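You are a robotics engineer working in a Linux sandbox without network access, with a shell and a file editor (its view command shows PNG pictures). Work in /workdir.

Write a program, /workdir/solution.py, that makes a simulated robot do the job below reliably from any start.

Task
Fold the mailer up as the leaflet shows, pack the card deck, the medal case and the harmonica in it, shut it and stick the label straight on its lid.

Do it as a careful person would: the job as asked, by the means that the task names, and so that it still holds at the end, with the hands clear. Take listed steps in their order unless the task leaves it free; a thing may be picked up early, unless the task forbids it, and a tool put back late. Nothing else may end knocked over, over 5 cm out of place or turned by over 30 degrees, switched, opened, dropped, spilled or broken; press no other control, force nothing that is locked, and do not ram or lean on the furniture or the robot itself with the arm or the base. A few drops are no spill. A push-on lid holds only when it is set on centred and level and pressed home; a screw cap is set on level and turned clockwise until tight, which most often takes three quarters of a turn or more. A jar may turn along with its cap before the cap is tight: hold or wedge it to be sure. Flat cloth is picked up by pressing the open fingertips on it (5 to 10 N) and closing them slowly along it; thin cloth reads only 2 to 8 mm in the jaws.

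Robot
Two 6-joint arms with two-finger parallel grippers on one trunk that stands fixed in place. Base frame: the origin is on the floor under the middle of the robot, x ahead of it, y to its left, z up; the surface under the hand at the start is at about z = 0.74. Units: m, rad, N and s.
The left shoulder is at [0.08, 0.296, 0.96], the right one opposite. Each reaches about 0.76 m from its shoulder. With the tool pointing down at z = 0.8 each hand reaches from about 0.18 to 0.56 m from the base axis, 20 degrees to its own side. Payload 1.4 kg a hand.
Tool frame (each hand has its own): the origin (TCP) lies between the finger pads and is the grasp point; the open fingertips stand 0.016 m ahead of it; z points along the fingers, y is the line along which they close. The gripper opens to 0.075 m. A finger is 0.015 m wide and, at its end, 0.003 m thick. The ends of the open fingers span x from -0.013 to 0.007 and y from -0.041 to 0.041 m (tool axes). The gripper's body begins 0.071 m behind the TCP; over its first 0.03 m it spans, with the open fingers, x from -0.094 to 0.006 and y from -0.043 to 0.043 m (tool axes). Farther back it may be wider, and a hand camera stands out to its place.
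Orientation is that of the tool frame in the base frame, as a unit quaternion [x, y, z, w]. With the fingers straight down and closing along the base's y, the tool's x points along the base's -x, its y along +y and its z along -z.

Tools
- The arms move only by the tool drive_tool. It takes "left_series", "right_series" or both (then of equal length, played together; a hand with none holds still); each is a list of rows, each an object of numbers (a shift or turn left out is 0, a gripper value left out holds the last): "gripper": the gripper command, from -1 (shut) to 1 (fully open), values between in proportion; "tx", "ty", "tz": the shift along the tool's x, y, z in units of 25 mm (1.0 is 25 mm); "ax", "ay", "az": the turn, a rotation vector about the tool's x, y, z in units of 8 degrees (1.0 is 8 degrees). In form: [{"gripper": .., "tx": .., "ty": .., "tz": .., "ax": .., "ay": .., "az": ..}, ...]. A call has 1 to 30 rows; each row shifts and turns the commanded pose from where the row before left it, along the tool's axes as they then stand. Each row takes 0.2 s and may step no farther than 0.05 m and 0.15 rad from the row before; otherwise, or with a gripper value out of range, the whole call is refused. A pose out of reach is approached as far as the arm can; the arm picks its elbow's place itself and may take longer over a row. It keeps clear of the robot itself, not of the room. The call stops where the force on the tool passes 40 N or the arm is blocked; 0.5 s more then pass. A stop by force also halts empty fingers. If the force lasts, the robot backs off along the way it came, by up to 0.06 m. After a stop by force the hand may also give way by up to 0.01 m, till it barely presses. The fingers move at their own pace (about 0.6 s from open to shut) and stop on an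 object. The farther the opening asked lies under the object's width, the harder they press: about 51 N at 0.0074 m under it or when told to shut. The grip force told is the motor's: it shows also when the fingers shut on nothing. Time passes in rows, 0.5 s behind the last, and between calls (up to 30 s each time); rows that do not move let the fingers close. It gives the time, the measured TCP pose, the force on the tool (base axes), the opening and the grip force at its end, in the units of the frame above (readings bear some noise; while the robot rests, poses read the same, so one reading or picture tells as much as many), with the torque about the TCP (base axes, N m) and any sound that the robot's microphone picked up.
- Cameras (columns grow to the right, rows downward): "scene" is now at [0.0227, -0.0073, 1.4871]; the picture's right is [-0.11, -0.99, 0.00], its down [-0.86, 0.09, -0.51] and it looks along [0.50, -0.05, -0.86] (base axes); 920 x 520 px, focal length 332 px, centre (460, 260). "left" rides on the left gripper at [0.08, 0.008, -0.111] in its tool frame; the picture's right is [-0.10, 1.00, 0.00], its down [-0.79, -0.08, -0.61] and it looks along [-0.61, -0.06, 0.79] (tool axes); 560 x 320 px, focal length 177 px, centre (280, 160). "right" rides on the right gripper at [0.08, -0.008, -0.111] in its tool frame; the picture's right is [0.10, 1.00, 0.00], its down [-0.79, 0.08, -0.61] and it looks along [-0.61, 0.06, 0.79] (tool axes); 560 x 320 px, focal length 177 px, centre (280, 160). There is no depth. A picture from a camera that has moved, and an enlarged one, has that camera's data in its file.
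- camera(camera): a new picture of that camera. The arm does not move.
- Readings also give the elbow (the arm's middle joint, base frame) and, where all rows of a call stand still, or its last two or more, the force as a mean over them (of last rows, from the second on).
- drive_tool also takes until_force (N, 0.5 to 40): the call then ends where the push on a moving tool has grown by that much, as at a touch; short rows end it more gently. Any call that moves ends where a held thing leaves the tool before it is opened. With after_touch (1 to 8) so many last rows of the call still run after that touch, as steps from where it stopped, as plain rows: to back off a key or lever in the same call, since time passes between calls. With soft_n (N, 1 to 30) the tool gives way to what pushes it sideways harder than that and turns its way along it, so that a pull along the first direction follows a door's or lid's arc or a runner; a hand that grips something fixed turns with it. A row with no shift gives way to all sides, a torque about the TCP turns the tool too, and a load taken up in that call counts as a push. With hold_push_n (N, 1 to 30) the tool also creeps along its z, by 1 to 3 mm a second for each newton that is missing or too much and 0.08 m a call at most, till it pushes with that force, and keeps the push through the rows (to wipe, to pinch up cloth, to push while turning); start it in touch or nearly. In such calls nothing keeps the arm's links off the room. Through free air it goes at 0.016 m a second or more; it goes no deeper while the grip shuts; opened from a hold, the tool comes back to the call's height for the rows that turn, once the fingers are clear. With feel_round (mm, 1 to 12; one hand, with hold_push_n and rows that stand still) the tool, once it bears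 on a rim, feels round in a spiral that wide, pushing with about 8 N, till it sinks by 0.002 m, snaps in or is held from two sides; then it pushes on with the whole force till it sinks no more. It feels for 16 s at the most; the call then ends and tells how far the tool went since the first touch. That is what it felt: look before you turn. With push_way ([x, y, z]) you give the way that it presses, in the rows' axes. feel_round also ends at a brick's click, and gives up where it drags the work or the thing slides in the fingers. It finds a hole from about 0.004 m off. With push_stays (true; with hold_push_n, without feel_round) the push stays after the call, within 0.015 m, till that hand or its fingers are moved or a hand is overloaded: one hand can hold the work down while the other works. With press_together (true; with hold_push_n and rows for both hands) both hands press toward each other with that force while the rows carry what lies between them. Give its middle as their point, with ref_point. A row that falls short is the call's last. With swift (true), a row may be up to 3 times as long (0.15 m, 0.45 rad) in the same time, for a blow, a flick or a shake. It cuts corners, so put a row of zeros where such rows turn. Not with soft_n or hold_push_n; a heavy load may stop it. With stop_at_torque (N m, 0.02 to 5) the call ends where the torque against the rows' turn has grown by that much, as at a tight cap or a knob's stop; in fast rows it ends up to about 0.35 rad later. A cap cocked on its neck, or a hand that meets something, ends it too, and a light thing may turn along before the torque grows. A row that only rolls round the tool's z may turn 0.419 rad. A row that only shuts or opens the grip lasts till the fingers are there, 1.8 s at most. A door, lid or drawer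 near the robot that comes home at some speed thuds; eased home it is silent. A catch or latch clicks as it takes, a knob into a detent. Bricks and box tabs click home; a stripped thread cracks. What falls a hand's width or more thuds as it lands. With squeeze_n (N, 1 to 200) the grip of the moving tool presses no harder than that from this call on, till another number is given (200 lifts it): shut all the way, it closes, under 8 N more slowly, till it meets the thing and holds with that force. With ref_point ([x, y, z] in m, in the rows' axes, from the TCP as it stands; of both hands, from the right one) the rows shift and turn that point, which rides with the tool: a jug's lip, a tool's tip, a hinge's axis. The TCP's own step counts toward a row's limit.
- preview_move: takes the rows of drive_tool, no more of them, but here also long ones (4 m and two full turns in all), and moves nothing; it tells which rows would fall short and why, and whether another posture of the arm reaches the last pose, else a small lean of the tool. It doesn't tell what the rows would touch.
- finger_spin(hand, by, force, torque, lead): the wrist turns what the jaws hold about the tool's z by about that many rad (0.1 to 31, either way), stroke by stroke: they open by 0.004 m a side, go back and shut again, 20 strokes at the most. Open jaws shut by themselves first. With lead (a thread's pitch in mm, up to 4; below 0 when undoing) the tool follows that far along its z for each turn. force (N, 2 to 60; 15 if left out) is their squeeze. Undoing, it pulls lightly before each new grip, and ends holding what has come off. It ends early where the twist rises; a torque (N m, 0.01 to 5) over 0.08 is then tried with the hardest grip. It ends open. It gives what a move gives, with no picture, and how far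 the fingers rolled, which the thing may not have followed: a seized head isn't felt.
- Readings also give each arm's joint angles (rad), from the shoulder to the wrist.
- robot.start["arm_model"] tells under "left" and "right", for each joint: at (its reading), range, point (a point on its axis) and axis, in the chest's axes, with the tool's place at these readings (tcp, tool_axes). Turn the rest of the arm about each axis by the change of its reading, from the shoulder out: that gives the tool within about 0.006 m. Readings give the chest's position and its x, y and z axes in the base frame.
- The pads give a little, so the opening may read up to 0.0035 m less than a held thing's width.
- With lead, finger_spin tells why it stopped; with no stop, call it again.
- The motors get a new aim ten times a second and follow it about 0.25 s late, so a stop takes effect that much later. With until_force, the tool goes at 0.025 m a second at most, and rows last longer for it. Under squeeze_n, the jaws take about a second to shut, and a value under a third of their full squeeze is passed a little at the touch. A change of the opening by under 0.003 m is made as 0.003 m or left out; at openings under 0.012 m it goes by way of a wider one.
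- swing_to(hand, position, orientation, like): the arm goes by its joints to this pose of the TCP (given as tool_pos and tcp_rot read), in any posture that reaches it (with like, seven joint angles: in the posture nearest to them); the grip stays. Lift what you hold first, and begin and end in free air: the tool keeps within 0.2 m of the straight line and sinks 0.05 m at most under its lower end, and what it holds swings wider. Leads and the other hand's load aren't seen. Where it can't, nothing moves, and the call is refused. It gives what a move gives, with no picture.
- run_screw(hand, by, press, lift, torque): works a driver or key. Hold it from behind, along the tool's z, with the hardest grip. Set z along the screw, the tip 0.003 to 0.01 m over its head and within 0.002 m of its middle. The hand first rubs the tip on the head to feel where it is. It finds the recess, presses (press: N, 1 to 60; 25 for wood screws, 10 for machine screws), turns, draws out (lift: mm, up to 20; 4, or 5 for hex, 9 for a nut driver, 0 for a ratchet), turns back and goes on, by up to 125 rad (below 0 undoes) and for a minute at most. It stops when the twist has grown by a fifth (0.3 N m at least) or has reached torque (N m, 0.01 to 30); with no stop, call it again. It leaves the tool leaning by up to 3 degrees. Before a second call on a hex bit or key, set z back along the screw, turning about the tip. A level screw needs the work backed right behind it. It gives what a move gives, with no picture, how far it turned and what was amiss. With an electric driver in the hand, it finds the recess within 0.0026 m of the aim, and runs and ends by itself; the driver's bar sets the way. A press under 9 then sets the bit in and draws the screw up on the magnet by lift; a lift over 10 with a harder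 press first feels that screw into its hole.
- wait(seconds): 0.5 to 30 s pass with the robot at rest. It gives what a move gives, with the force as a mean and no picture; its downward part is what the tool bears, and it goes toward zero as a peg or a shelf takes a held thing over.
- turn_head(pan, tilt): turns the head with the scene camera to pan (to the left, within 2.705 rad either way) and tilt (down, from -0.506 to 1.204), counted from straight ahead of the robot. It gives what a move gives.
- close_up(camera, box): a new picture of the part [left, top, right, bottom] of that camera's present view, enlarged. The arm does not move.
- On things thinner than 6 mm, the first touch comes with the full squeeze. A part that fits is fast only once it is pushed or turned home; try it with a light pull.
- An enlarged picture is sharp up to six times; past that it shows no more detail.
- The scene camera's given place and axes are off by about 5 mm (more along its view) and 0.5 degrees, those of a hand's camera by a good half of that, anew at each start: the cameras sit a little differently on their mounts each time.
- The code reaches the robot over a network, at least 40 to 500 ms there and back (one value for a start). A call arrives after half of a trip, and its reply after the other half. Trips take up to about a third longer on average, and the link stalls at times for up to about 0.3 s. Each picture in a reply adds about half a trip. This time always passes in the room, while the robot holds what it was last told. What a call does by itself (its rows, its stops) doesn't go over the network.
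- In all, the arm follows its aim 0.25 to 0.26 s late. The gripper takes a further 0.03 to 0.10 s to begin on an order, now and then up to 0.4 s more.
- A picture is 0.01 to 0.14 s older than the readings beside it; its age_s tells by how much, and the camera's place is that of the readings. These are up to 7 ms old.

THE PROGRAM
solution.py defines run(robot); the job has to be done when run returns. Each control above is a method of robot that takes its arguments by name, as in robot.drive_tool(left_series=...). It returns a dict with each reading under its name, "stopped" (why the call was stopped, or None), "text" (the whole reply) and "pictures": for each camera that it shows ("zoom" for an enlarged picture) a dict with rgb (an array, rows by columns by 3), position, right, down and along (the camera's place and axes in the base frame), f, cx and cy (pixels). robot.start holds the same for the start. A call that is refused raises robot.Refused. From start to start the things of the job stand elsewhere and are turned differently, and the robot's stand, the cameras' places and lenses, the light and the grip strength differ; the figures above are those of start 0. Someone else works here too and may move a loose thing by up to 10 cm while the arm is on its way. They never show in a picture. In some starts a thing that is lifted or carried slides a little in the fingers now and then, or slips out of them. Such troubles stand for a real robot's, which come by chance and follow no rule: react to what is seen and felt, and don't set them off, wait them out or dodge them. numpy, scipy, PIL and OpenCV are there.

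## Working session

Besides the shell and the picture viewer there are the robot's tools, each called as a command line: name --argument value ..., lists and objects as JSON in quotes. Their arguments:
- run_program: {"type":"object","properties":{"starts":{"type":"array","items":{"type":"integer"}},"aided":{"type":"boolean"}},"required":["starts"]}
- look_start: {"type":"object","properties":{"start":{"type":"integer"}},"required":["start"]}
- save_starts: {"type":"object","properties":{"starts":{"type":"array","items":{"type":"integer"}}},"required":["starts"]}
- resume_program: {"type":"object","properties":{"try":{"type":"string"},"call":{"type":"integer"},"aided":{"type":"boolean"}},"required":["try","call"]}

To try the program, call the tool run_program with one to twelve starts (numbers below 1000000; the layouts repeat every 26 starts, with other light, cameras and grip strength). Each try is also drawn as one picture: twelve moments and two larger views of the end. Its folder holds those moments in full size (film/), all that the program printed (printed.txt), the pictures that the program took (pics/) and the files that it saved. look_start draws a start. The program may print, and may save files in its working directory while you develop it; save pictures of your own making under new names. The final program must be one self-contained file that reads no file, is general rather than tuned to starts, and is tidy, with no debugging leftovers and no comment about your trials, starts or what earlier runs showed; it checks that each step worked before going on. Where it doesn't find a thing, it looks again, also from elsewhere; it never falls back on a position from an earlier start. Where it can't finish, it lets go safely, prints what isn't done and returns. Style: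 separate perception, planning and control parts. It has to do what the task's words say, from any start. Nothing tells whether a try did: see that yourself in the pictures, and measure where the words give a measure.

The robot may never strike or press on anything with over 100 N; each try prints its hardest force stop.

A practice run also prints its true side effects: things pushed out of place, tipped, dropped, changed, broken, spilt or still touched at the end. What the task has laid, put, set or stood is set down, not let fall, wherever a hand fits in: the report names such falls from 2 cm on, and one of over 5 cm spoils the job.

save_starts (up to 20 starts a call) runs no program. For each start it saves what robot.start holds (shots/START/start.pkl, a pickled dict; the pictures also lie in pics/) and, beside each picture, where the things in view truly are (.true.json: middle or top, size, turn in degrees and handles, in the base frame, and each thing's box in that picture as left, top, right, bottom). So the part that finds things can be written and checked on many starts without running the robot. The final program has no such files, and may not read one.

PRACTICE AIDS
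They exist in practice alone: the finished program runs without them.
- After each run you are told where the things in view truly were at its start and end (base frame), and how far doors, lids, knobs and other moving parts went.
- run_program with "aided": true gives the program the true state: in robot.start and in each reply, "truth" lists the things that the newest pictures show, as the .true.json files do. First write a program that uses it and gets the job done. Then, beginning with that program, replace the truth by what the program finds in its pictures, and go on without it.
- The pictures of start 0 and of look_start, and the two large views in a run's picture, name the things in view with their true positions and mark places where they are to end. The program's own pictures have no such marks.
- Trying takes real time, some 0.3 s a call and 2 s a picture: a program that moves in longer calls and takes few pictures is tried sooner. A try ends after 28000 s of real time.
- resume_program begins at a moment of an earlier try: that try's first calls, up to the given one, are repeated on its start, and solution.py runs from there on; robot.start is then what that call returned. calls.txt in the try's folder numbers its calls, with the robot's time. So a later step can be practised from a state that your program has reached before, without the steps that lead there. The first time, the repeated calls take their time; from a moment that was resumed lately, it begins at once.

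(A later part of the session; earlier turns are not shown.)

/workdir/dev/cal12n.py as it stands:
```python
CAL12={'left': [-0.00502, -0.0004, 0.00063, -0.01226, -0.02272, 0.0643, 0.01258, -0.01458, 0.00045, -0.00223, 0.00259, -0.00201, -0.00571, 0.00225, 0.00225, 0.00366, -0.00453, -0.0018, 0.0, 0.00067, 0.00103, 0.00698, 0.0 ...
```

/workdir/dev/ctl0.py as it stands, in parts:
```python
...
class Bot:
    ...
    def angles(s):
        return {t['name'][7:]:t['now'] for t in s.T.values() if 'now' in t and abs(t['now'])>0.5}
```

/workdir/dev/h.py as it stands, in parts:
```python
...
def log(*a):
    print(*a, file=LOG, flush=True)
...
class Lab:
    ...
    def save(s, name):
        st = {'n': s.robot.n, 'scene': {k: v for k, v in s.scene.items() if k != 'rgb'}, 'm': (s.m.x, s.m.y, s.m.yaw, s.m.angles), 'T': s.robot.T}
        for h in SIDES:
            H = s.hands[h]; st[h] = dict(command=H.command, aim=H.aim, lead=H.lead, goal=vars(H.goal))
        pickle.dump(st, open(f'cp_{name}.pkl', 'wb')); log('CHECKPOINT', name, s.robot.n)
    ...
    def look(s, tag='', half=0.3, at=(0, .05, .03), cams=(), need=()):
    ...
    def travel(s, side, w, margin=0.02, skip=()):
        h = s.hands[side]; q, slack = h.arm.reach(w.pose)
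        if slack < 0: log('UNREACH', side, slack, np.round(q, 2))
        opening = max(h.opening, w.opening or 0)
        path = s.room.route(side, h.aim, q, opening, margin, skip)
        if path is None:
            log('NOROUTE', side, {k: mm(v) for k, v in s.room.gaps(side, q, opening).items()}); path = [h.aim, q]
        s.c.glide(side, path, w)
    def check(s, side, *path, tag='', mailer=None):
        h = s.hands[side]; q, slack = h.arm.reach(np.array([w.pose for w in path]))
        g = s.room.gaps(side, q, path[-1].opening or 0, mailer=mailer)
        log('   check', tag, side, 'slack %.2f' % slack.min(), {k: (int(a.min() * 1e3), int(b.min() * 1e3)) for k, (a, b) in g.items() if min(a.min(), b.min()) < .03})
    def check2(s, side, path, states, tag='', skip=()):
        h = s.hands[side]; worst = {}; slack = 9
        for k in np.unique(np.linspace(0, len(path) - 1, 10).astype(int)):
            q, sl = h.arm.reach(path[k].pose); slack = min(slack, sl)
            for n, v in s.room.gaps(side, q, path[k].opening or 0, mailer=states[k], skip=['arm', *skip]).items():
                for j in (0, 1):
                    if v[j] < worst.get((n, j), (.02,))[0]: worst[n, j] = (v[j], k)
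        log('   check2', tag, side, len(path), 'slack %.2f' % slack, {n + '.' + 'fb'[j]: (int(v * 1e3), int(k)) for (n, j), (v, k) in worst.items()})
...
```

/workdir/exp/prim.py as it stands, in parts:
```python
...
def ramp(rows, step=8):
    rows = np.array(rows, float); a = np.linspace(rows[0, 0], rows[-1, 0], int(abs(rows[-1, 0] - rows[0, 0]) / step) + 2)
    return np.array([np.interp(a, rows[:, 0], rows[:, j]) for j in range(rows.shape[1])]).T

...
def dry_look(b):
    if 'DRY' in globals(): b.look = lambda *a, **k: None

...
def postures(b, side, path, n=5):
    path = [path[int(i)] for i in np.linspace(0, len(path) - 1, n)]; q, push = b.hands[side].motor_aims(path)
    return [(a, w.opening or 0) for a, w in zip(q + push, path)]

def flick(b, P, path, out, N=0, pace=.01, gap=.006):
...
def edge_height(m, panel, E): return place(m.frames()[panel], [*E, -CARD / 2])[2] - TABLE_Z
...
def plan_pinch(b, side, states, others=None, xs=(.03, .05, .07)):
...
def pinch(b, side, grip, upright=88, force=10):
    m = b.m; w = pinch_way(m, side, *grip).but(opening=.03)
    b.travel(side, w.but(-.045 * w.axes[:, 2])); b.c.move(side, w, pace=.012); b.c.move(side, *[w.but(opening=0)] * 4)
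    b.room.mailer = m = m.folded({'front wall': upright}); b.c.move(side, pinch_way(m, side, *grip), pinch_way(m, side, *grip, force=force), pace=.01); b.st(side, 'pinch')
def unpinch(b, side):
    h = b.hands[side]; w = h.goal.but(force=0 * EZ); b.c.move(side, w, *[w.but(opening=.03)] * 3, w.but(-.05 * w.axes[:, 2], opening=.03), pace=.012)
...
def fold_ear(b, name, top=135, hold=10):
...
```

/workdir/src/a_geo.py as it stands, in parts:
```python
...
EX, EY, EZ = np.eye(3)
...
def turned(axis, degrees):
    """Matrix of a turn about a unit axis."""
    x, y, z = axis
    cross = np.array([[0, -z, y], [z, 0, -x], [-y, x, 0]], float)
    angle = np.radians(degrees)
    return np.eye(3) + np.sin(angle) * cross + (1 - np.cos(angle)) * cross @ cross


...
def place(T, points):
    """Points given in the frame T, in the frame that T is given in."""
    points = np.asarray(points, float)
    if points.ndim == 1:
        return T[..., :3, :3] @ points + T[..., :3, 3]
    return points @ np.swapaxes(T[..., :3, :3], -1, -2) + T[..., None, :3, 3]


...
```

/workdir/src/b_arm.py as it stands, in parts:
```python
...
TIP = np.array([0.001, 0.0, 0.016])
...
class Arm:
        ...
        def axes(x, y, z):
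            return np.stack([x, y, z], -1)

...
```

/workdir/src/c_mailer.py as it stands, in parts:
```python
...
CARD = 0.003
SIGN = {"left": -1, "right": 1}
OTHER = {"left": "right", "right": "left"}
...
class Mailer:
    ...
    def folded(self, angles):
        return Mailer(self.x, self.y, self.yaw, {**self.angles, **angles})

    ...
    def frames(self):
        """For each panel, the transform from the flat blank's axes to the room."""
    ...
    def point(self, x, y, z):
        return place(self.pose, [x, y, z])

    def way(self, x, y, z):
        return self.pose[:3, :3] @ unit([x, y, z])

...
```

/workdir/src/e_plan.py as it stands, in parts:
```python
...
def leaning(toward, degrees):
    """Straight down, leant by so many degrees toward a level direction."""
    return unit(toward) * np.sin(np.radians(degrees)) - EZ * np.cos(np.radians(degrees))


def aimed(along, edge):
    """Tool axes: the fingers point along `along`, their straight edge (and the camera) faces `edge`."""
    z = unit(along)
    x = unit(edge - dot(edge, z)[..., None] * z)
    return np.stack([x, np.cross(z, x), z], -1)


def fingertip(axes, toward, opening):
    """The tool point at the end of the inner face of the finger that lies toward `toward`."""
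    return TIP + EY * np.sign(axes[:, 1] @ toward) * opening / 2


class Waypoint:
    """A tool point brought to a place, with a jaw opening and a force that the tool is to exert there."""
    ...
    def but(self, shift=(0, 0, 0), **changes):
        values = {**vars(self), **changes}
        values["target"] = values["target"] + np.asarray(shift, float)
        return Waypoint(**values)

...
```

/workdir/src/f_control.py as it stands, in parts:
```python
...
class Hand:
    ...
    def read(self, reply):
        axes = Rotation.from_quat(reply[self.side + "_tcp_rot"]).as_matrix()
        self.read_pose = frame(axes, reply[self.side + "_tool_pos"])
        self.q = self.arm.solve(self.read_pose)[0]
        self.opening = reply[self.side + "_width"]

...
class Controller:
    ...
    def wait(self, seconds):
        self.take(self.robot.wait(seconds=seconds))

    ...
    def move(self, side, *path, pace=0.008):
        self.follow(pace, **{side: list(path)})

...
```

```bash
cd /workdir; cat dev/h.py dev/mk dev/lg dev/dry.py dev/fake.py dev/sheet.py dev/lib.py dev/u.py dev/cal12n.py
```

```text
# ---------------------------------------------------------------- dev harness
import pickle, base64, time, os
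np.set_printoptions(suppress=True, linewidth=200)
LOG = open('log.txt', 'w')
def log(*a):
    print(*a, file=LOG, flush=True)
def mm(v): return np.round(np.asarray(v) * 1e3, 1) if np.ndim(v) else round(float(v) * 1e3, 1)
def short(n): return ''.join(w[0] for w in n.split()).upper() if n != 'lid' else 'LID'

class Spy:
    """Wraps the robot: counts calls, collects the truth."""
    def __init__(s, robot, n0=0):
        s._r = robot; s.start = robot.start; s.Refused = robot.Refused; s.n = n0; s.T = {}; s.fresh = {}; s.last = robot.start; s.seen = set()
        s.note(robot.start)
    def note(s, r):
        t = r.get('truth') or []
        if isinstance(t, dict): t = t.get('things', [])
        if t: s.fresh = {x['name']: x for x in t}; s.T.update(s.fresh)
        for l in r.get('text', '').split('\n'):
            if l.strip() and not l.startswith(('time', 'left_', 'right_', 'chest', 'head pan', 'left joints allow', 'right joints allow', 'taken')) and 'of its own' not in l and l[:40] not in s.seen:
                log('   TEXT', s.n, l[:300])
                if 'pic' in l: s.seen.add(l[:40])
        if r.get('stopped'): log('   STOP', s.n, r['stopped'])
    def __getattr__(s, name):
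        f = getattr(s._r, name)
        def call(**k):
            r = f(**k); s.n += 1; s.note(r)
            if 'left_tool_pos' in r: s.last = r
            return r
        return call
    def known(s): return set(s.fresh) | {'mailer ' + n for n in s.fitted}
    def mailer(s, old=None):
        m = s.T['mailer']; a = dict(old.angles) if old else dict.fromkeys(CREASES, 0.0)
        for n in CREASES:
            if 'mailer ' + n in s.fresh: a[n] = s.fresh['mailer ' + n]['now']
        yaw = m['yaw']
        M = Mailer(m['centre'][0], m['centre'][1], yaw, a)
        seen = [n for n in CREASES if 'mailer ' + n in s.fresh]; free = set()
        for n in seen:
            p = PANELS[n].parent
            while p != 'base':
                if p not in seen: free.add(p)
                p = PANELS[p].parent
        free = sorted(free); s.fitted = set(free)
        if free:
            def res(v):
                F = M.folded(dict(zip(free, v))).frames()
                return np.r_[np.concatenate([place(F[n], centroid(n)) - s.fresh['mailer ' + n]['centre'] for n in seen]), 1e-5 * (v - [a[n] for n in free])]
            M = M.folded({n: round(float(v), 1) for n, v in zip(free, least_squares(res, [a[n] + 1. for n in free]).x)})
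        return M
def centroid(n):
    M = cv2.moments((PANELS[n].corners[:, :2] * 1e3).astype(np.float32)); return np.array([M['m10'], M['m01'], 0]) / M['m00'] / 1e3

def project(p, P):
    P = np.asarray(P, float) - p['position']; z = P @ np.array(p['along'])
    return np.stack([p['cx'] + p['f'] * (P @ np.array(p['right'])) / z, p['cy'] + p['f'] * (P @ np.array(p['down'])) / z], -1)

class Lab:
    def __init__(s, robot, cal=None):
        if 'arm_model' not in robot.start: robot.start['arm_model'] = ARM_MODEL
        s.robot = Spy(robot); s.c = Controller(s.robot); s.hands = s.c.hands; s.room = Room(s.hands)
        s.scene = robot.start['pictures'].get('scene')
        for h in SIDES:
            if cal: s.hands[h].arm.errors = np.array(cal[h]); s.hands[h].adopt_reading()
        if 'STATE' in globals():
            st = pickle.loads(base64.b64decode(STATE)); s.robot.n = st['n']; s.scene = st['scene']; s.room.mailer = Mailer(*st['m']); s.robot.T = st['T']
            for h in SIDES:
                d = st[h]; d['goal'] = Waypoint(**d['goal']); vars(s.hands[h]).update(d)
        else: s.room.mailer = s.robot.mailer()
        s.blocks()
    def blocks(s):
        T = s.robot.T
        if 'label' in T and 'feeder' not in s.room.blocks:
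            a = np.radians(T['label']['yaw']); s.room.blocks['feeder'] = Block(np.array([*T['label']['centre'][:2], .7775]) + .02 * np.array([-np.sin(a), np.cos(a), 0]), T['label']['yaw'], (.12, .155, .075))
        for n in ('card deck', 'medal case', 'harmonica'):
            if n in T: s.room.blocks[n] = Block(T[n]['centre'], T[n]['yaw'], T[n]['size'])
    def save(s, name):
        st = {'n': s.robot.n, 'scene': {k: v for k, v in s.scene.items() if k != 'rgb'}, 'm': (s.m.x, s.m.y, s.m.yaw, s.m.angles), 'T': s.robot.T}
        for h in SIDES:
            H = s.hands[h]; st[h] = dict(command=H.command, aim=H.aim, lead=H.lead, goal=vars(H.goal))
        pickle.dump(st, open(f'cp_{name}.pkl', 'wb')); log('CHECKPOINT', name, s.robot.n)
    @property
    def m(s): return s.room.mailer
    def look(s, tag='', half=0.3, at=(0, .05, .03), cams=(), need=()):
        uv = project(s.scene, s.m.point(*at)); r = half * s.scene['f'] / .85
        box = [max(0, int(uv[0] - r)), max(0, int(uv[1] - r * .57)), min(920, int(uv[0] + r)), min(520, int(uv[1] + r * .57))]
        s.robot.close_up(camera='scene', box=box); s.room.mailer = s.robot.mailer(s.m); seen = s.robot.known()
        for c in cams:
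            s.robot.camera(camera=c); s.room.mailer = s.robot.mailer(s.m); seen |= s.robot.known()
        for n in need:
            if 'mailer ' + n not in seen:
                uv = project(s.scene, place(s.m.folded({n: need[n]}).frames()[n], PANELS[n].corners.mean(0)))
                s.robot.close_up(camera='scene', box=[int(uv[0] - 25), int(uv[1] - 14), int(uv[0] + 25), int(uv[1] + 14)])
                s.room.mailer = s.robot.mailer(s.m.folded({n: need[n]})); seen |= s.robot.known()
        m = s.m; s.blocks()
        log('  LOOK', s.robot.n, tag, m.x, m.y, m.yaw, 'tilt', s.robot.T['mailer'].get('tilt'), {short(n) + ('' if 'mailer ' + n in seen else '?'): a for n, a in m.angles.items() if abs(a) > 1})
    def st(s, side, tag=''):
        h = s.hands[side]; I = inverse(s.m.pose)
        log(f"{s.robot.n:3d} {tag:10s} {side[0]} at={mm(place(I, place(h.pose, h.goal.point)))} miss={mm(I[:3, :3] @ h.miss())} F={np.round(I[:3, :3] @ h.force(), 1)} Fr={np.round(-I[:3, :3] @ s.robot.last[side + '_contact_force'], 1)} w={h.opening * 1e3:.1f}")
    def travel(s, side, w, margin=0.02, skip=()):
        h = s.hands[side]; q, slack = h.arm.reach(w.pose)
        if slack < 0: log('UNREACH', side, slack, np.round(q, 2))
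        opening = max(h.opening, w.opening or 0)
        path = s.room.route(side, h.aim, q, opening, margin, skip)
        if path is None:
            log('NOROUTE', side, {k: mm(v) for k, v in s.room.gaps(side, q, opening).items()}); path = [h.aim, q]
        s.c.glide(side, path, w)
    def check(s, side, *path, tag='', mailer=None):
        h = s.hands[side]; q, slack = h.arm.reach(np.array([w.pose for w in path]))
        g = s.room.gaps(side, q, path[-1].opening or 0, mailer=mailer)
        log('   check', tag, side, 'slack %.2f' % slack.min(), {k: (int(a.min() * 1e3), int(b.min() * 1e3)) for k, (a, b) in g.items() if min(a.min(), b.min()) < .03})
    def check2(s, side, path, states, tag='', skip=()):
        h = s.hands[side]; worst = {}; slack = 9
        for k in np.unique(np.linspace(0, len(path) - 1, 10).astype(int)):
            q, sl = h.arm.reach(path[k].pose); slack = min(slack, sl)
            for n, v in s.room.gaps(side, q, path[k].opening or 0, mailer=states[k], skip=['arm', *skip]).items():
                for j in (0, 1):
                    if v[j] < worst.get((n, j), (.02,))[0]: worst[n, j] = (v[j], k)
        log('   check2', tag, side, len(path), 'slack %.2f' % slack, {n + '.' + 'fb'[j]: (int(v * 1e3), int(k)) for (n, j), (v, k) in worst.items()})
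    def radial(s, side, p, lean=15, roll=0):
        out = unit((p - s.hands[side].arm.base) * [1, 1, 0]); z = leaning(out, lean)
        return aimed(z, turned(EZ, roll) @ -out)

#!/usr/bin/env python3
# usage: dev/mk exp [start] [run:checkpoint] -> solution.py, then a dry run
import sys,glob,base64,os,pickle
os.chdir('/workdir');sys.path.insert(0,'dev');import u
a=sys.argv[1:];S=a[1] if len(a)>1 else '12'
src=''.join(open(f).read() for f in sorted(glob.glob('src/*.py'))+['dev/cal12n.py','dev/h.py'])
if len(a)>2:
    r,c=a[2].split(':');f=glob.glob('runs/%03d_*/cp_%s.pkl'%(int(r),c))[0];b=open(f,'rb').read()
    src+='\nSTATE=%r\nARM_MODEL=%r\n'%(base64.b64encode(b).decode(),u.start(abs(int(S))%26)['arm_model']);print('resume',os.path.dirname(f),'call',pickle.loads(b)['n'])
for e in a[0].split('+'): src+='\n'+open(f'exp/{e}.py').read()
open('solution.py','w').write(src);os.system('python3 dev/fake.py '+S)
#!/bin/bash
d=$(ls -d /workdir/runs/* | tail -1); [ -n "$1" ] && d=$(ls -d /workdir/runs/$(printf %03d $1)_*); echo $d; grep -v '^   check' $d/log.txt
import sys,os,runpy,numpy as np,copy
sys.path.insert(0,'/workdir/dev')
from u import start,truth
from kin import *
class Fake:
    class Refused(Exception): pass
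    def __init__(s,n):
        s.start=start(n);s.start['truth']=list(truth(n).values());s.r={k:v for k,v in s.start.items() if k!='pictures'};s.K={h:Kin(s.start,h) for h in('left','right')}
        s.P={h:pose(s.start,h) for h in s.K};s.q={h:s.K[h].at for h in s.K};s.r['truth']=s.start['truth']+[dict(name='mailer front wall',now=50)]
    def put(s,h,p,R,q=None):
        s.P[h]=(p,R);s.q[h],e=s.K[h].ik(p,R,s.q[h] if q is None else q)
        s.r[h+'_tool_pos']=list(p);s.r[h+'_tcp_rot']=list(Rot.from_matrix(R).as_quat());s.r[h+'_joint angles']=list(np.insert(s.q[h],2,0))
    def swing_to(s,hand,position,orientation,like=None): s.put(hand,np.array(position),Rot.from_quat(orientation).as_matrix(),None if like is None else np.array(like)[J6]);return dict(s.r)
    def drive_tool(s,**k):
        for h in s.K:
            for w in k.get(h+'_series',[]):
                p,R=s.P[h];s.put(h,p+R@[w.get(a,0)*.025 for a in('tx','ty','tz')],R@rmat([np.radians(w.get(a,0)*8) for a in('ax','ay','az')]))
        return dict(s.r)
    def camera(s,camera): return dict(pictures=s.start['pictures'])
    def close_up(s,**k): return dict(pictures={'zoom':s.start['pictures']['scene']})
    def wait(s,**k): return dict(s.r)
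os.chdir('/tmp');runpy.run_path('/workdir/solution.py')['run'](Fake(int(sys.argv[1])))
L=[l for l in open('/tmp/log.txt') if 'UNREACH' in l];print(len(L),'unreachable');print(''.join(L[:8]))
"""Dry run of solution.py on an ideal robot (no physics)."""
import sys,os,pickle,json,numpy as np
sys.path.insert(0,'/workdir/dev');import u
from scipy.spatial.transform import Rotation as Ro
S=int(sys.argv[1])
if S<0: sys.exit()
class R:
    class Refused(Exception): pass
    def __init__(s):
        s.start=u.start(S);s.start['truth']=list(u.truth(S).values());s.r={k:v for k,v in s.start.items() if k not in('truth','pictures')};s.rows=0
    def drive_tool(s,**k):
        for h in('left','right'):
            for w in k.get(h+'_series') or []:
                A=Ro.from_quat(s.r[h+'_tcp_rot']);t=np.array([w.get(a,0) for a in('tx','ty','tz')])*.025;v=np.radians([w.get(a,0)*8 for a in('ax','ay','az')])
                assert np.linalg.norm(t)<=.05 and np.linalg.norm(v)<=.15
                s.r[h+'_tool_pos']=list(s.r[h+'_tool_pos']+A.apply(t));s.r[h+'_tcp_rot']=list((A*Ro.from_rotvec(v)).as_quat());s.rows+=1
                if 'gripper' in w: s.r[h+'_width']=(w['gripper']+1)/2*.075
        return dict(s.r)
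    def __getattr__(s,n): return lambda **k:dict(s.r,pictures=s.start['pictures'])
os.makedirs('/tmp/dry',exist_ok=True);os.chdir('/tmp/dry')
g={'DRY':True};exec(compile(open('/workdir/solution.py').read(),'/workdir/solution.py','exec'),g);r=R()
if 'STATE' in g:
    import base64;st=pickle.loads(base64.b64decode(g['STATE']))
    for h in('left','right'):
        for d in(r.r,r.start): d[h+'_tool_pos']=list(st[h]['command'][:3,3]);d[h+'_tcp_rot']=list(Ro.from_matrix(st[h]['command'][:3,:3]).as_quat())
g['run'](r)
L=[l for l in open('log.txt') if any(w in l for w in('check','UNREACH','NOROUTE','DRY'))];print(''.join(L[:60]),'rows',r.rows)
import sys,glob,cv2,numpy as np,os
def last(): return sorted(glob.glob('/workdir/runs/*'))[-1]
if __name__=='__main__':
    a=sys.argv[1:];run=last() if a[0]=='-' else glob.glob('/workdir/runs/%03d_*'%int(a[0]))[0]
    pat=a[1];cols=int(a[2]) if len(a)>2 else 3
    f=sorted(sum([glob.glob(f'{run}/pics/*{p}*.png') for p in pat.split(',')],[]));f=[x for x in f if not os.path.basename(x).startswith('000')] or f
    if len(a)>3: f=eval('f['+a[3]+']') if ':' in a[3] else [f[int(i)] for i in a[3].split(',')]
    w=(int(a[4]) if len(a)>4 else 1680)//cols;h=int(w*.568);ims=[]
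    for x in f:
        im=cv2.resize(cv2.imread(x),(w,h),interpolation=cv2.INTER_AREA);im=(255*(im/255.)**.8).astype(np.uint8);cv2.putText(im,os.path.basename(x)[:-4],(4,16),0,.5,(0,255,255),1);ims.append(im)
    while len(ims)%cols: ims.append(ims[0]*0)
    cv2.imwrite('/workdir/dev/t.png',np.vstack([np.hstack(ims[i:i+cols]) for i in range(0,len(ims),cols)]));print(run,len(f))
import glob,pickle,sys
sys.path.insert(0,'/workdir/dev')
import u
def load(*names):
    g={}
    exec(''.join(open(f).read() for f in sorted(glob.glob('/workdir/src/*.py')) if not names or f.split('/')[-1][0] in names),g)
    return g
import json,pickle,numpy as np,cv2
def loadpic(path):
    path=path.rsplit('.',1)[0] if path.endswith(('.png','.json')) else path
    d=json.load(open(path+'.json'))
    d={k:(np.array(v,float) if isinstance(v,list) else v) for k,v in d.items()}
    d['rgb']=cv2.imread(path+'.png')[:,:,::-1].copy()
    return d
def proj(p,P):
    P=np.asarray(P,float)-p['position']
    z=P@p['along']
    return np.stack([p['cx']+p['f']*(P@p['right'])/z,p['cy']+p['f']*(P@p['down'])/z],-1)
def back(p,uv,z):
    uv=np.asarray(uv,float)
    d=p['along']+((uv[...,0]-p['cx'])/p['f'])[...,None]*p['right']+((uv[...,1]-p['cy'])/p['f'])[...,None]*p['down']
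    t=(z-p['position'][2])/d[...,2]
    return p['position']+t[...,None]*d
def rectify(p,c,yaw,xr,yr,res,z):
    xs=np.arange(xr[0],xr[1],res);ys=np.arange(yr[1],yr[0],-res)
    X,Y=np.meshgrid(xs,ys);a=np.radians(yaw)
    P=np.stack([c[0]+X*np.cos(a)-Y*np.sin(a),c[1]+X*np.sin(a)+Y*np.cos(a),np.full_like(X,z)],-1)
    uv=proj(p,P).astype(np.float32)-0.5
    return cv2.remap(p['rgb'],uv[...,0],uv[...,1],cv2.INTER_CUBIC)
def truth(s):
    T={}
    for c in ['scene','left','right']:
        for t in json.load(open(f'/workdir/shots/{s}/pics/000_{c}.true.json'))['things']: T.setdefault(t['name'],t)
    return T
def start(s): return pickle.load(open(f'/workdir/shots/{s}/start.pkl','rb'))
def save(n,im): cv2.imwrite(n,im[:,:,::-1])
CAL12={'left': [-0.00502, -0.0004, 0.00063, -0.01226, -0.02272, 0.0643, 0.01258, -0.01458, 0.00045, -0.00223, 0.00259, -0.00201, -0.00571, 0.00225, 0.00225, 0.00366, -0.00453, -0.0018, 0.0, 0.00067, 0.00103, 0.00698, 0.00292, 1e-05], 'right': [-0.01413, 0.02237, -0.02175, -0.0573, -0.03018, -0.0041, -0.00303, -0.01863, 0.00125, -0.01281, -0.0009, 0.0002, -0.00416, -0.00158, 0.00254, -0.00032, 0.00088, 0.0005, 0.0, -0.00024, 0.00333, 0.0051, 0.00095, -6e-05]}
```

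```bash
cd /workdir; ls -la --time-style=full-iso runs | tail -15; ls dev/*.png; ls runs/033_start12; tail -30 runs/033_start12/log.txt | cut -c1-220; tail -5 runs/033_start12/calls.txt
```

```text
drwxr-xr-x  4 agent agent 4096 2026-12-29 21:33:12.935514562 +0000 020_start12
drwxr-xr-x  4 agent agent 4096 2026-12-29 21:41:50.767533488 +0000 021_start12
drwxr-xr-x  4 agent agent 4096 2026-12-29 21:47:03.779544929 +0000 022_start12
drwxr-xr-x  4 agent agent 4096 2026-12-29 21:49:22.547550000 +0000 023_start12
drwxr-xr-x  4 agent agent 4096 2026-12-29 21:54:11.167560549 +0000 024_start12
drwxr-xr-x  4 agent agent 4096 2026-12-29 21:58:43.359570498 +0000 025_start12
drwxr-xr-x  4 agent agent 4096 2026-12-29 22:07:46.499590349 +0000 026_start12
drwxr-xr-x  4 agent agent 4096 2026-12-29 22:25:22.959628962 +0000 027_start12
drwxr-xr-x  4 agent agent 4096 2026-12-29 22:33:16.319646263 +0000 028_start12
drwxr-xr-x  3 agent agent 4096 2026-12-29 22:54:15.719692293 +0000 029_start12
drwxr-xr-x  4 agent agent 4096 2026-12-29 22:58:22.767701322 +0000 030_start12
drwxr-xr-x  4 agent agent 4096 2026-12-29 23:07:34.535721489 +0000 031_start12
drwxr-xr-x  4 agent agent 4096 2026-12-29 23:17:20.659742911 +0000 032_start12
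drwxr-xr-x  4 agent agent 4096 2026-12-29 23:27:44.439765710 +0000 033_start12
drwxr-xr-x  4 agent agent 4096 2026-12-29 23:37:16.823786630 +0000 034_start12
dev/m0.png
dev/m12.png
dev/m18.png
dev/m24.png
dev/m6.png
dev/t.png
dev/t2.png
calls.txt
cp_backover.pkl
cp_ear1.pkl
cp_ear2.pkl
cp_fronover.pkl
cp_fronup.pkl
cp_turned.pkl
cp_walls.pkl
film
film.png
log.txt
pics
printed.txt
solution.py
 52 end        r at=[ 35.7 -13.1  37.5] miss=[ 4.3 -0.7 -0.3] F=[ 0.7  6.6 -8.7] Fr=[ 0.5  7.7 -6.6] w=0.0
 53            l at=[-24.8  27.7  -1.5] miss=[ 4.2 -3.5  3. ] F=[  0.5  -2.8 -18.5] Fr=[  0.4  -3.3 -17.9] w=0.0
  LOOK 56 rest 0.419 0.005 -48.0 tilt 0 {'FW': 82.9, 'BW': 32.6, 'LLW': 1.3}
CHECKPOINT fronover 56
--- over back wall
   check2  left 23 slack 0.38 {'mailer.f': (-10, 2), 'mailer.b': (18, 4)}
   check holdplan right 60 score 0.025 F 16 [ 0.38  0.32 -0.87] [-0.18  0.97  1.35  0.41  1.85 -0.14] [210.    0.    1.5]
 58 hold       r at=[209.2  -3.8   1.2] miss=[0.8 3.8 0.3] F=[ -0.1   1.  -16.7] Fr=[ -0.2  -0.4 -18.2] w=0.0
 60 under      l at=[-105.4  203.4   74.3] miss=[ 1.4 -1.   1.5] F=[ 0.4 -0.4 -0. ] Fr=[-4.1 -6.5  0.9] w=0.0
 62 end        l at=[-65.2   1.5  46. ] miss=[15.1 12.5 -7.7] F=[ 1.3 -4.  -8.2] Fr=[-0.3 -5.1 -8.3] w=0.0
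 63            r at=[209.2  -3.7   1.1] miss=[0.8 3.7 0.4] F=[ -0.1   1.  -16.7] Fr=[ -1.2   0.5 -17.2] w=0.0
  LOOK 66 rest 0.419 0.005 -48.0 tilt 0 {'FW': 81.6, 'BW': 83.9, 'LLW': 1.3, 'RBE': -4.5}
CHECKPOINT backover 66
  LOOK 68 all 0.419 0.005 -48.0 tilt 0 {'FW': 82.8, 'BW': 83.8, 'LLW?': 1.3, 'RBE': -4.5}
CHECKPOINT walls 68
   check pinch right (0.0325, 0.05, 0, 1)
 72 pinch      r at=[ 49.3 -59.8  62.9] miss=[ 0.7 -1.3 -2.4] F=[ 0.2 -0.1 -0.7] Fr=[ 0.1  1.4 -0.4] w=2.4
 74 held       r at=[ 47.5 -61.8  60.3] miss=[2.5 0.7 0.2] F=[  0.4   0.2 -10.6] Fr=[-1.9  0.8 -9.6] w=2.4
  LOOK 75 turned 0.4 0.036 -90.0 tilt 0 {'FW': 88.1, 'BW': 82.3, 'LLW?': 1.3, 'RBE': -4.5}
CHECKPOINT turned 75
   check ear left front ear margin 0.014 t 0.8 [[0.6, 0.3, -0.7], [0.6, 0.3, -0.7], [0.7, 0.1, -0.7]] [[0.7, -0.7, 0.3], [0.7, -0.7, 0.3], [0.4, -0.9, 0.3]]
 77 ear end    l at=[-60.9 -37.7  27.2] miss=[-2.9  6.  -0.3] F=[ 0.2 -1.4  0.3] Fr=[ 0.9 -1.3  1.2] w=0.0
  LOOK 78  0.401 0.036 -90.0 tilt 0 {'FW': 88.1, 'BW': 82.3, 'LFE': 151.7, 'LBE': -4.5, 'LLW?': 1.3, 'RBE': -4.5}
  LOOK 81 rest 0.401 0.036 -90.0 tilt 0 {'FW': 88.1, 'BW': 82.3, 'LFE': 90.7, 'LBE': -4.5, 'LLW': 1.3, 'RBE?': -4.5}
CHECKPOINT ear1 81
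   check ear left back ear margin 0.009 t 0.6 [[0.3, -0.2, -0.9], [0.8, 0.0, -0.7], [0.9, 0.2, -0.4]] [[-0.1, -1.0, 0.2], [0.4, -0.8, 0.4], [0.2, -0.9, 0.2]]
 83 ear end    l at=[-71.4  62.5  32. ] miss=[  7.6 -26.4  -1.3] F=[ 2.2 -3.4 -0.2] Fr=[ 2.9 -4.   0.5] w=0.0
  LOOK 84  0.389 0.032 -91.0 tilt 0 {'FW': 91.0, 'BW': 97.2, 'LFE': 90.7, 'LBE': 16.9, 'LLW': 1.3, 'RBE?': -4.5}
  LOOK 87 rest 0.381 0.04 -87.0 tilt 0 {'FW': 91.5, 'BW': 83.4, 'LFE': 90.7, 'LBE': 8.1, 'LLW': 1.3, 'RBE?': -4.5}
CHECKPOINT ear2 87
83 280.2 s drive_tool
84 280.4 s close_up
85 291.2 s wait
86 295.6 s drive_tool
87 295.8 s close_up
```

View /workdir/start0/pics/000_scene.png

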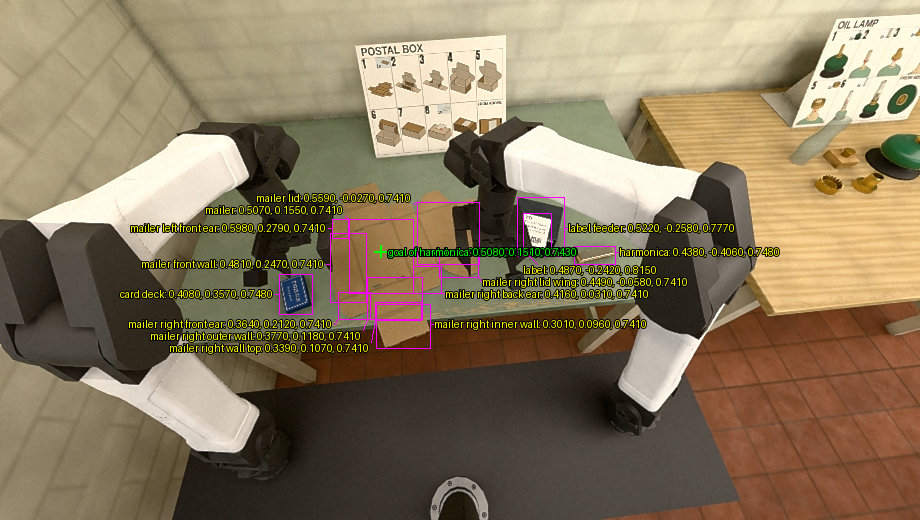

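```bash
cd /workdir; ls runs/003*/pics runs/004*/pics | head -40; python3 dev/sheet.py 34 zoom 3 0,2,4,6,8,9 1400; cat runs/034_start12/log.txt | cut -c1-200
```

```text
runs/003_start1/pics:
000_left.json
000_left.png
000_right.json
000_right.png
000_scene.json
000_scene.png
003_scene.json
003_scene.png
004_zoom.json
004_zoom.png
005_zoom.json
005_zoom.png
006_zoom.json
006_zoom.png
007_zoom.json
007_zoom.png
008_zoom.json
008_zoom.png
009_zoom.json
009_zoom.png
010_zoom.json
010_zoom.png

runs/004_start1/pics:
000_left.json
000_left.png
000_right.json
000_right.png
000_scene.json
000_scene.png
029_scene.json
029_scene.png
032_zoom.json
032_zoom.png
035_zoom.json
035_zoom.png
038_zoom.json
038_zoom.png
041_zoom.json
/workdir/runs/034_start12 6
   check ear margin 0.007 [[0.3, -0.2, -0.9], [0.8, 0.0, -0.7], [0.8, 0.1, -0.6], [0.9, 0.2, -0.4]] [[-0.1, -1.0, 0.2], [0.1, -1.0, 0.1], [0.2, -1.0, 0.1], [0.2, -1.0, 0.1]]
 84 nom 3      l at=[-139.1   57.7   15.8] miss=[ 0.1  1.8 -0.7] F=[-0.1 -0.7  0.8] Fr=[-0.6  6.6 -1. ] w=0.0
  LOOK 85  0.401 0.036 -90.0 tilt 0 {'FW': 88.1, 'BW': 82.3, 'LFE': 90.7, 'LBE': 8.9, 'LLW': 1.3, 'RBE?': -4.5}
 86 nom 19     l at=[-134.9   41.8   16.9] miss=[-2.   4.6 -1.2] F=[-0.1 -0.9  1.6] Fr=[-0.4 -3.2  1. ] w=0.0
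  LOOK 87  0.401 0.036 -90.0 tilt 0 {'FW': 88.1, 'BW': 82.3, 'LFE': 90.7, 'LBE': 29.3, 'LLW': 1.3, 'RBE?': -4.5}
 88 nom 35     l at=[-127.9   31.1   19. ] miss=[-3.7  4.7 -2.1] F=[ 0.3 -0.4  1. ] Fr=[ 0.3 -3.2  1.5] w=0.0
  LOOK 89  0.401 0.036 -90.0 tilt 0 {'FW': 88.1, 'BW': 82.3, 'LFE': 90.7, 'LBE': 45.0, 'LLW': 1.3, 'RBE?': -4.5}
 90 nom 51     l at=[-120.1   22.6   21.5] miss=[-3.3  4.6 -3. ] F=[ 0.6 -0.4  0.8] Fr=[-0.6  2.2 -0.6] w=0.0
  LOOK 91  0.401 0.036 -90.0 tilt 0 {'FW': 88.1, 'BW': 82.3, 'LFE': 90.7, 'LBE': 61.2, 'LLW': 1.3, 'RBE?': -4.5}
 92 nom 67     l at=[-108.5   16.6   22.1] miss=[-4.6  4.5 -2.1] F=[ 0.2 -1.1  0.6] Fr=[ 1.9 -1.2 -0.9] w=0.0
  LOOK 93  0.401 0.036 -90.0 tilt 0 {'FW': 88.1, 'BW': 82.3, 'LFE': 90.7, 'LBE': 74.4, 'LLW': 1.3, 'RBE?': -4.5}
 94 nom 83     l at=[-96.   14.7  23.7] miss=[-5.2  3.2 -2.8] F=[-0.1 -0.8  0.4] Fr=[ 2.5 -3.3  2.9] w=0.0
  LOOK 95  0.401 0.036 -90.0 tilt 0 {'FW': 88.1, 'BW': 82.3, 'LFE': 90.7, 'LBE': 89.0, 'LLW': 1.3, 'RBE?': -4.5}
 96 nom 99     l at=[-85.   18.1  26. ] miss=[-3.9 -0.  -4.7] F=[ 0.7 -0.5 -0.2] Fr=[ 1.3 -2.4  2. ] w=0.0
  LOOK 97  0.401 0.036 -90.0 tilt 0 {'FW': 88.1, 'BW': 81.3, 'LFE': 90.7, 'LBE': 102.6, 'LLW': 1.3, 'RBE?': -4.5}
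 98 nom 115    l at=[-74.7  22.8  24.8] miss=[-2.4 -1.1 -3.6] F=[ 1.1 -0.1 -0.1] Fr=[ 1.2 -0.4  0. ] w=0.0
  LOOK 99  0.401 0.036 -90.0 tilt 0 {'FW': 88.1, 'BW': 78.2, 'LFE': 90.7, 'LBE': 116.8, 'LLW': 1.3, 'RBE?': -4.5}
100 nom 131    l at=[-64.9  31.8  24.4] miss=[-1.8 -3.5 -4. ] F=[ 1.2  0.5 -0.3] Fr=[ 1.2  3.9 -2.8] w=0.0
  LOOK 101  0.401 0.036 -90.0 tilt 0 {'FW': 88.1, 'BW': 74.6, 'LFE': 90.7, 'LBE': 134.7, 'LLW': 1.3, 'RBE?': -4.5}
102 nom 140    l at=[-60.9  36.6  23.4] miss=[-1.3 -3.9 -3.5] F=[ 1.   0.6 -0.1] Fr=[ 1.   4.5 -2.4] w=0.0
  LOOK 103  0.401 0.036 -90.0 tilt 0 {'FW': 88.1, 'BW': 73.2, 'LFE': 90.7, 'LBE': 143.7, 'LLW': 1.3, 'RBE?': -4.5}
```

View /workdir/dev/t.png

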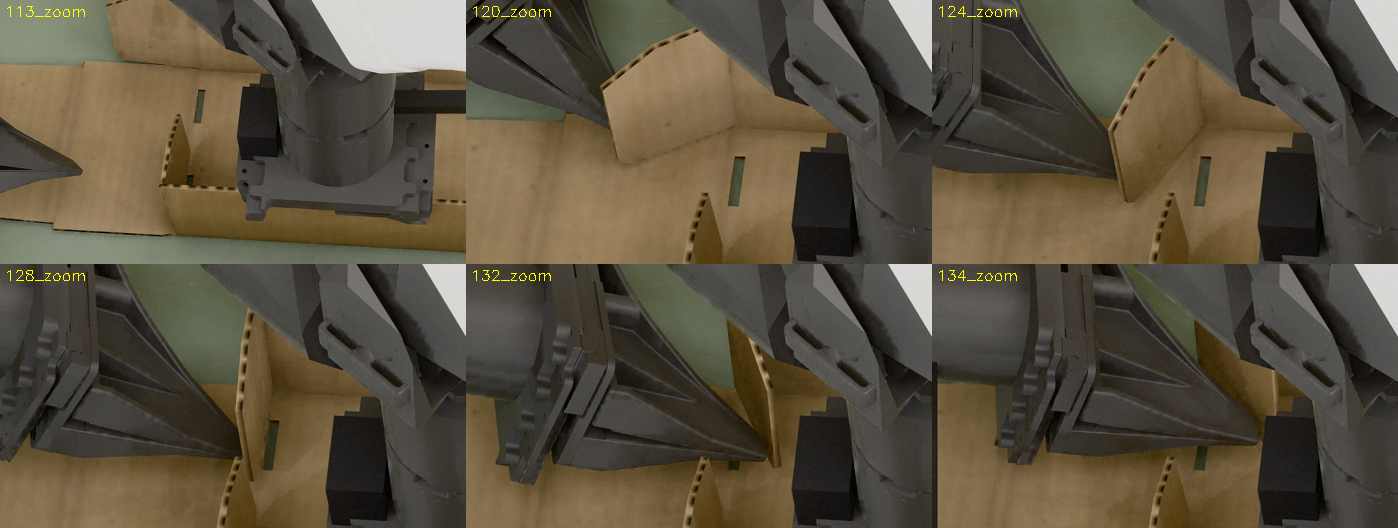

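```bash
cd /workdir; cat >> exp/prim.py <<'EOF'

def side_state(m, P, theta, phi): return m.folded({P + ' outer wall': theta, P + ' wall top': phi * .5, P + ' inner wall': phi * .5})
def side_stroke(m, P, rows, y=0, tilt=26, opening=.04):
    """rows: theta+phi, theta, lean, depth, axial, normal force"""
    s = SIGN[P]; inward = m.way(-s, 0, 0); cam = m.way(0, -1, 0); path, states = [], []
    for alpha, theta, lean, depth, axial, f in ramp(rows, 4):
        st = side_state(m, P, theta, alpha - theta); T = st.frames()[P + ' inner wall']
        corner = place(T, [s * .2487, y, -CARD / 2]); along = T[:3, 0] * s
        tip = corner + leaning(inward, lean) * depth if lean + alpha < 90 else corner - along * depth
        A = aimed(leaning(inward, lean), cam) @ turned(EY, -tilt)
        path.append(Waypoint(A, tip, fingertip(A, -inward, opening) + EX * .005 * np.clip(tilt / 10, -1, 1), opening, T[:3, 2] * f - along * axial)); states.append(st)
    return path, states
def side_up(b, P, top=215):
    s = SIGN[P]; see = dict(half=.13, at=(s * .11, 0, .04)); inner = P + ' inner wall'
    for k in range(3):
        m = b.m; out = m.way(s, 0, 0); th = m.angles[P + ' outer wall']; a = th + m.angles[P + ' wall top'] + m.angles[inner]
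        if a > 95: return
        h = edge_height(m, inner, (s * .2487, 0)); flat = h < .008; d = 0 if flat else min(.016, h - .003); lean = 10 if flat else 24; N = 4.5
        rows = [(a, th, lean, d, N, 0)] + [r for r in [(25, 12, lean, d, N, 1), (45, 27, 24, d, N * .5, 1), (62, 43, 28, .018, 0, 1.1), (110, 90, 28, .018, 0, 1.3), (130, 90, 25, .018, 0, 2), (180, 90, 10, .022, 0, 2.2), (top, 90, -5, .025, -1, 2.5)] if r[0] > a + 5]
        path, st = side_stroke(m, P, rows); b.check2(P, path, st, 'side'); b.check(P, *path)
        n = len(path) * 4 // 10
        if flat: dz = flick(b, P, path[:n], out)
        else:
            w = path[0].but(force=0 * EZ); b.travel(P, w.but(out * .02 + .005 * EZ)); b.c.move(P, w.but(out * .008), w); b.c.move(P, *path[:n], pace=.012)
        b.look('part', **see)
        for part in np.array_split(np.arange(n, len(path)), 4):
            b.c.move(P, *[path[i] for i in part], pace=.012); b.st(P, 'nom %d' % sum(st[part[-1]].angles[P + x] for x in (' outer wall', ' wall top', ' inner wall'))); b.look(**see)
        b.c.wait(15); b.st(OTHER[P])
        back = [w.but(force=0 * EZ) for w in path[::-1]][:int(len(path) * .5):2]
        b.c.move(P, *back, back[-1].but(out * .03 + .03 * EZ), pace=.02); b.look('rest', **see)
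        if 'DRY' in globals(): b.room.mailer = side_state(m, P, 48, 68)
def nut_path(m, P, theta0, phi0, y=.005, tilt=26):
    s = SIGN[P]; inward = m.way(-s, 0, 0); cam = m.way(0, -1, 0); path, states = [], []
    def add(st, outer, lean, opening):
        A = aimed(leaning(inward, lean), cam) @ turned(EY, -tilt)
        path.append(Waypoint(A, outer, fingertip(A, -inward, opening), opening)); states.append(st)
    for alpha, theta, gap in ramp([(theta0 + phi0, theta0, .005), (90 + phi0 + 15, 90, .002), (210, 90, 0)], 8):
        st = side_state(m, P, theta, alpha - theta); F = st.frames()
        outer = place(F[P + ' outer wall'], [s * .148, y, -CARD / 2 - gap]); inner = place(F[P + ' inner wall'], [s * .218, y, -CARD / 2])
        d = inner - outer; add(st, outer, min(62, np.degrees(np.arctan2(d[2], d @ inward))), np.linalg.norm(d))
    for phi, z, opening in ((135, .04, .038), (150, .033, .03), (165, .028, .02), (175, .025, .014)):
        add(side_state(m, P, 90, phi), m.point(s * .0998, y, z), 0, opening)
    return path, states
def nutcrack(b, P):
    s = SIGN[P]; m = b.m; see = dict(half=.13, at=(s * .11, 0, .04))
    path, st = nut_path(m, P, m.angles[P + ' outer wall'], m.angles[P + ' wall top'] + m.angles[P + ' inner wall'])
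    b.check2(P, path, st, 'nut'); b.check(P, *path); log('   check', [(int(w.opening * 1e3), int(np.degrees(np.arccos(-w.axes[2, 2])))) for w in path])
    b.travel(P, path[0].but(-.045 * path[0].axes[:, 2]))
    for part in np.array_split(np.arange(len(path)), 6):
        b.c.move(P, *[path[i] for i in part], pace=.008); b.st(P, 'nom %d' % sum(st[part[-1]].angles[P + x] for x in (' outer wall', ' wall top', ' inner wall'))); b.look(**see)
    w = path[-1].but(point=TIP, target=place(path[-1].pose, TIP))
    b.c.move(P, *[w.but(opening=.004)] * 5); b.st(P, 'squeezed'); b.look(**see)
    b.c.move(P, *[w.but(opening=.035)] * 3, w.but(-.07 * w.axes[:, 2], opening=.035)); b.look('rest', **see)
EOF
cat > exp/side1.py <<'EOF'
def run(robot):
    b = Lab(robot, CAL12); c = b.c; dry_look(b)
    c.move('right', b.hands['right'].goal.but(force=-16 * EZ))
    fold_ear(b, 'left back ear', 140); b.save('ear2')
    if b.m.angles['left back ear'] < 78: return
    side_up(b, 'left'); b.save('up')
    if b.m.angles['left wall top'] + b.m.angles['left inner wall'] < 45: return
    nutcrack(b, 'left'); b.save('side')
EOF
dev/mk prim+side1 12 33:ear1
```

```text
   check ear left back ear margin 0.008 t 0.6 [[0.3, -0.2, -0.9], [0.8, 0.1, -0.6]] [[-0.1, -1.0, 0.2], [0.2, -1.0, 0.0]]
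   check2 side left 55 slack 0.72 {'table.f': (0, 0), 'mailer.f': (0, 54)}
   check  left slack 0.72 {'table': (0, 68), 'mailer': (0, 32), 'arm': (-56, -71)}
   check2 nut left 17 slack 0.57 {'mailer.f': (-5, 0)}
   check  left slack 0.57 {'table': (24, 64), 'mailer': (-12, -18), 'arm': (-8, -51)}
   check [(65, 65), (64, 65), (63, 65), (62, 65), (61, 62), (60, 56), (60, 50), (59, 45), (56, 40), (53, 37), (50, 33), (47, 30), (43, 28), (38, 25), (30, 25), (20, 25), (14, 25)]
 rows 228
resume runs/033_start12 call 81
```

```bash
cd /workdir; python3 - <<'EOF'
import re
s=open('exp/prim.py').read()
s=s.replace("def side_stroke(m, P, rows, y=0, tilt=26, opening=.04):","def side_stroke(m, P, rows, y=0, tilt=26, opening=.026):")
s=s.replace("(130, 90, 25, .018, 0, 2), (180, 90, 10, .022, 0, 2.2), (top, 90, -5, .025, -1, 2.5)]","(130, 90, 28, .018, 0, 2), (180, 90, 25, .022, 0, 2.2), (top, 90, 18, .025, -1, 2.5)]")
open('exp/prim.py','w').write(s)
EOF
cat > exp/side1.py <<'EOF'
def run(robot):
    b = Lab(robot, CAL12); c = b.c; dry_look(b)
    c.move('right', b.hands['right'].goal.but(force=-16 * EZ))
    fold_ear(b, 'left back ear', 140); b.save('ear2')
    if b.m.angles['left back ear'] < 78: return
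    path, st = side_stroke(b.m, 'left', [(130, 90, 28, .018, 0, 2), (180, 90, 25, .022, 0, 2.2), (215, 90, 18, .025, -1, 2.5)])
    grip = plan_pinch(b, 'right', [b.m], postures(b, 'left', path))
    unpinch(b, 'right'); pinch(b, 'right', grip, force=16); b.look('held'); b.save('held')
    side_up(b, 'left'); b.save('up')
    if b.m.angles['left wall top'] + b.m.angles['left inner wall'] < 45: return
    nutcrack(b, 'left'); b.save('side')
EOF
dev/mk prim+side1 12 33:ear1
```

```text
   check ear left back ear margin 0.008 t 0.5 [[0.3, -0.2, -0.9], [0.8, 0.1, -0.6]] [[-0.1, -1.0, 0.2], [0.2, -1.0, 0.0]]
   check pinch right (np.float64(0.0313724018286348), 0.05, 40, 1)
   check2 side left 55 slack 0.72 {'table.f': (0, 0), 'mailer.f': (-1, 54)}
   check  left slack 0.72 {'table': (0, 66), 'mailer': (0, 30)}
   check2 nut left 17 slack 0.57 {'mailer.f': (-5, 0)}
   check  left slack 0.57 {'table': (24, 64), 'mailer': (-12, -18)}
   check [(65, 65), (64, 65), (63, 65), (62, 65), (61, 62), (60, 56), (60, 50), (59, 45), (56, 40), (53, 37), (50, 33), (47, 30), (43, 28), (38, 25), (30, 25), (20, 25), (14, 25)]
 rows 272
resume runs/033_start12 call 81
```

resume_program --try "033_start12" --call 81 --aided true

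```text
start 12: the program ran to its end; ended at 416 s after 62 calls; force stops 0; side effects: keepsake box front is still touched; keepsake box left inner is still touched; picture: runs/035_start12/film.png
truly, at the start (base frame, m): mailer middle [0.41, 0.033, 0.741], turned -87.0 degrees; card deck middle [0.47, 0.441, 0.748], turned -139.0 degrees; mailer inside top [0.414, 0.033, 0.743], turned -87.0 degrees; medal case middle [0.597, 0.334, 0.748], turned -174.0 degrees; harmonica middle [0.296, -0.266, 0.748], turned -151.0 degrees; label middle [0.524, -0.319, 0.815], turned -88.0 degrees; mailer left front ear middle [0.31, 0.15, 0.741], turned to -0.0 degrees (shut 90.0, open 0.0); mailer left wall top middle [0.402, 0.208, 0.741], turned to 0.0 degrees (shut 90.0, open 0.0); mailer left inner wall middle [0.4, 0.247, 0.741], turned to 0.0 degrees (shut 90.0, open 0.0); mailer left outer wall middle [0.403, 0.168, 0.741], turned to -0.0 degrees (shut 90.0, open 0.0); mailer right front ear middle [0.321, -0.093, 0.741], turned to -0.0 degrees (shut 90.0, open 0.0); mailer front wall middle [0.315, 0.029, 0.741], turned to -0.0 degrees (shut 90.0, open 0.0); mailer left back ear middle [0.498, 0.159, 0.741], turned to 0.0 degrees (shut 90.0, open 0.0); mailer right outer wall middle [0.416, -0.102, 0.741], turned to -0.0 degrees (shut 90.0, open 0.0); mailer right wall top middle [0.418, -0.142, 0.741], turned to 0.0 degrees (shut 90.0, open 0.0); mailer back wall middle [0.505, 0.037, 0.741], turned to -0.0 degrees (shut 90.0, open 0.0)
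truly, at the end (base frame, m): mailer middle [0.402, 0.036, 0.742], turned -91.0 degrees; card deck middle [0.47, 0.441, 0.748], turned -139.0 degrees; mailer inside top [0.406, 0.036, 0.743], turned -91.0 degrees; harmonica middle [0.296, -0.266, 0.748], turned -151.0 degrees; label middle [0.524, -0.319, 0.815], turned -88.0 degrees; mailer left inner wall middle [0.403, 0.131, 0.822], turned to 68.6 degrees (shut 90.0, open 0.0); mailer front wall middle [0.341, 0.037, 0.778], turned to 88.2 degrees (shut 90.0, open 0.0); mailer left wall top middle [0.404, 0.166, 0.811], turned to 34.9 degrees (shut 90.0, open 0.0); mailer left front ear middle [0.369, 0.131, 0.777], turned to 90.7 degrees (shut 90.0, open 0.0); mailer right front ear middle [0.339, -0.084, 0.777], turned to -0.8 degrees (shut 90.0, open 0.0); mailer left outer wall middle [0.403, 0.151, 0.774], turned to 63.8 degrees (shut 90.0, open 0.0); mailer left back ear middle [0.447, 0.133, 0.783], turned to 84.7 degrees (shut 90.0, open 0.0); mailer right outer wall middle [0.399, -0.099, 0.742], turned to 0.3 degrees (shut 90.0, open 0.0); mailer left lid wing middle [0.499, 0.149, 0.867], turned to 1.2 degrees (shut 90.0, open 0.0); mailer back wall middle [0.471, 0.035, 0.777], turned to 73.8 degrees (shut 90.0, open 0.0); mailer right wall top middle [0.399, -0.139, 0.742], turned to -0.2 degrees (shut 90.0, open 0.0)
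truly, parts that move: mailer left front ear turns from 90 (shut) to 0 (open) degrees: -0 at the start, -0 to 93.1 on the way, 90.7 at the end; mailer left wall top turns from 90 (shut) to 0 (open) degrees: 0 at the start, 0 to 63.9 on the way, 34.9 at the end; mailer left inner wall turns from 90 (shut) to 0 (open) degrees: 0 at the start, 0 to 113.8 on the way, 68.6 at the end; mailer left outer wall turns from 90 (shut) to 0 (open) degrees: -0 at the start, -0 to 90.4 on the way, 63.8 at the end; mailer right front ear turns from 90 (shut) to 0 (open) degrees: -0 at the start, -0.8 to -0 on the way, -0.8 at the end; mailer front wall turns from 90 (shut) to 0 (open) degrees: -0 at the start, -0 to 88.5 on the way, 88.2 at the end; mailer left back ear turns from 90 (shut) to 0 (open) degrees: 0 at the start, -4.5 to 142.5 on the way, 84.7 at the end; mailer right outer wall turns from 90 (shut) to 0 (open) degrees: -0 at the start, -0 to 0.3 on the way, 0.3 at the end
```

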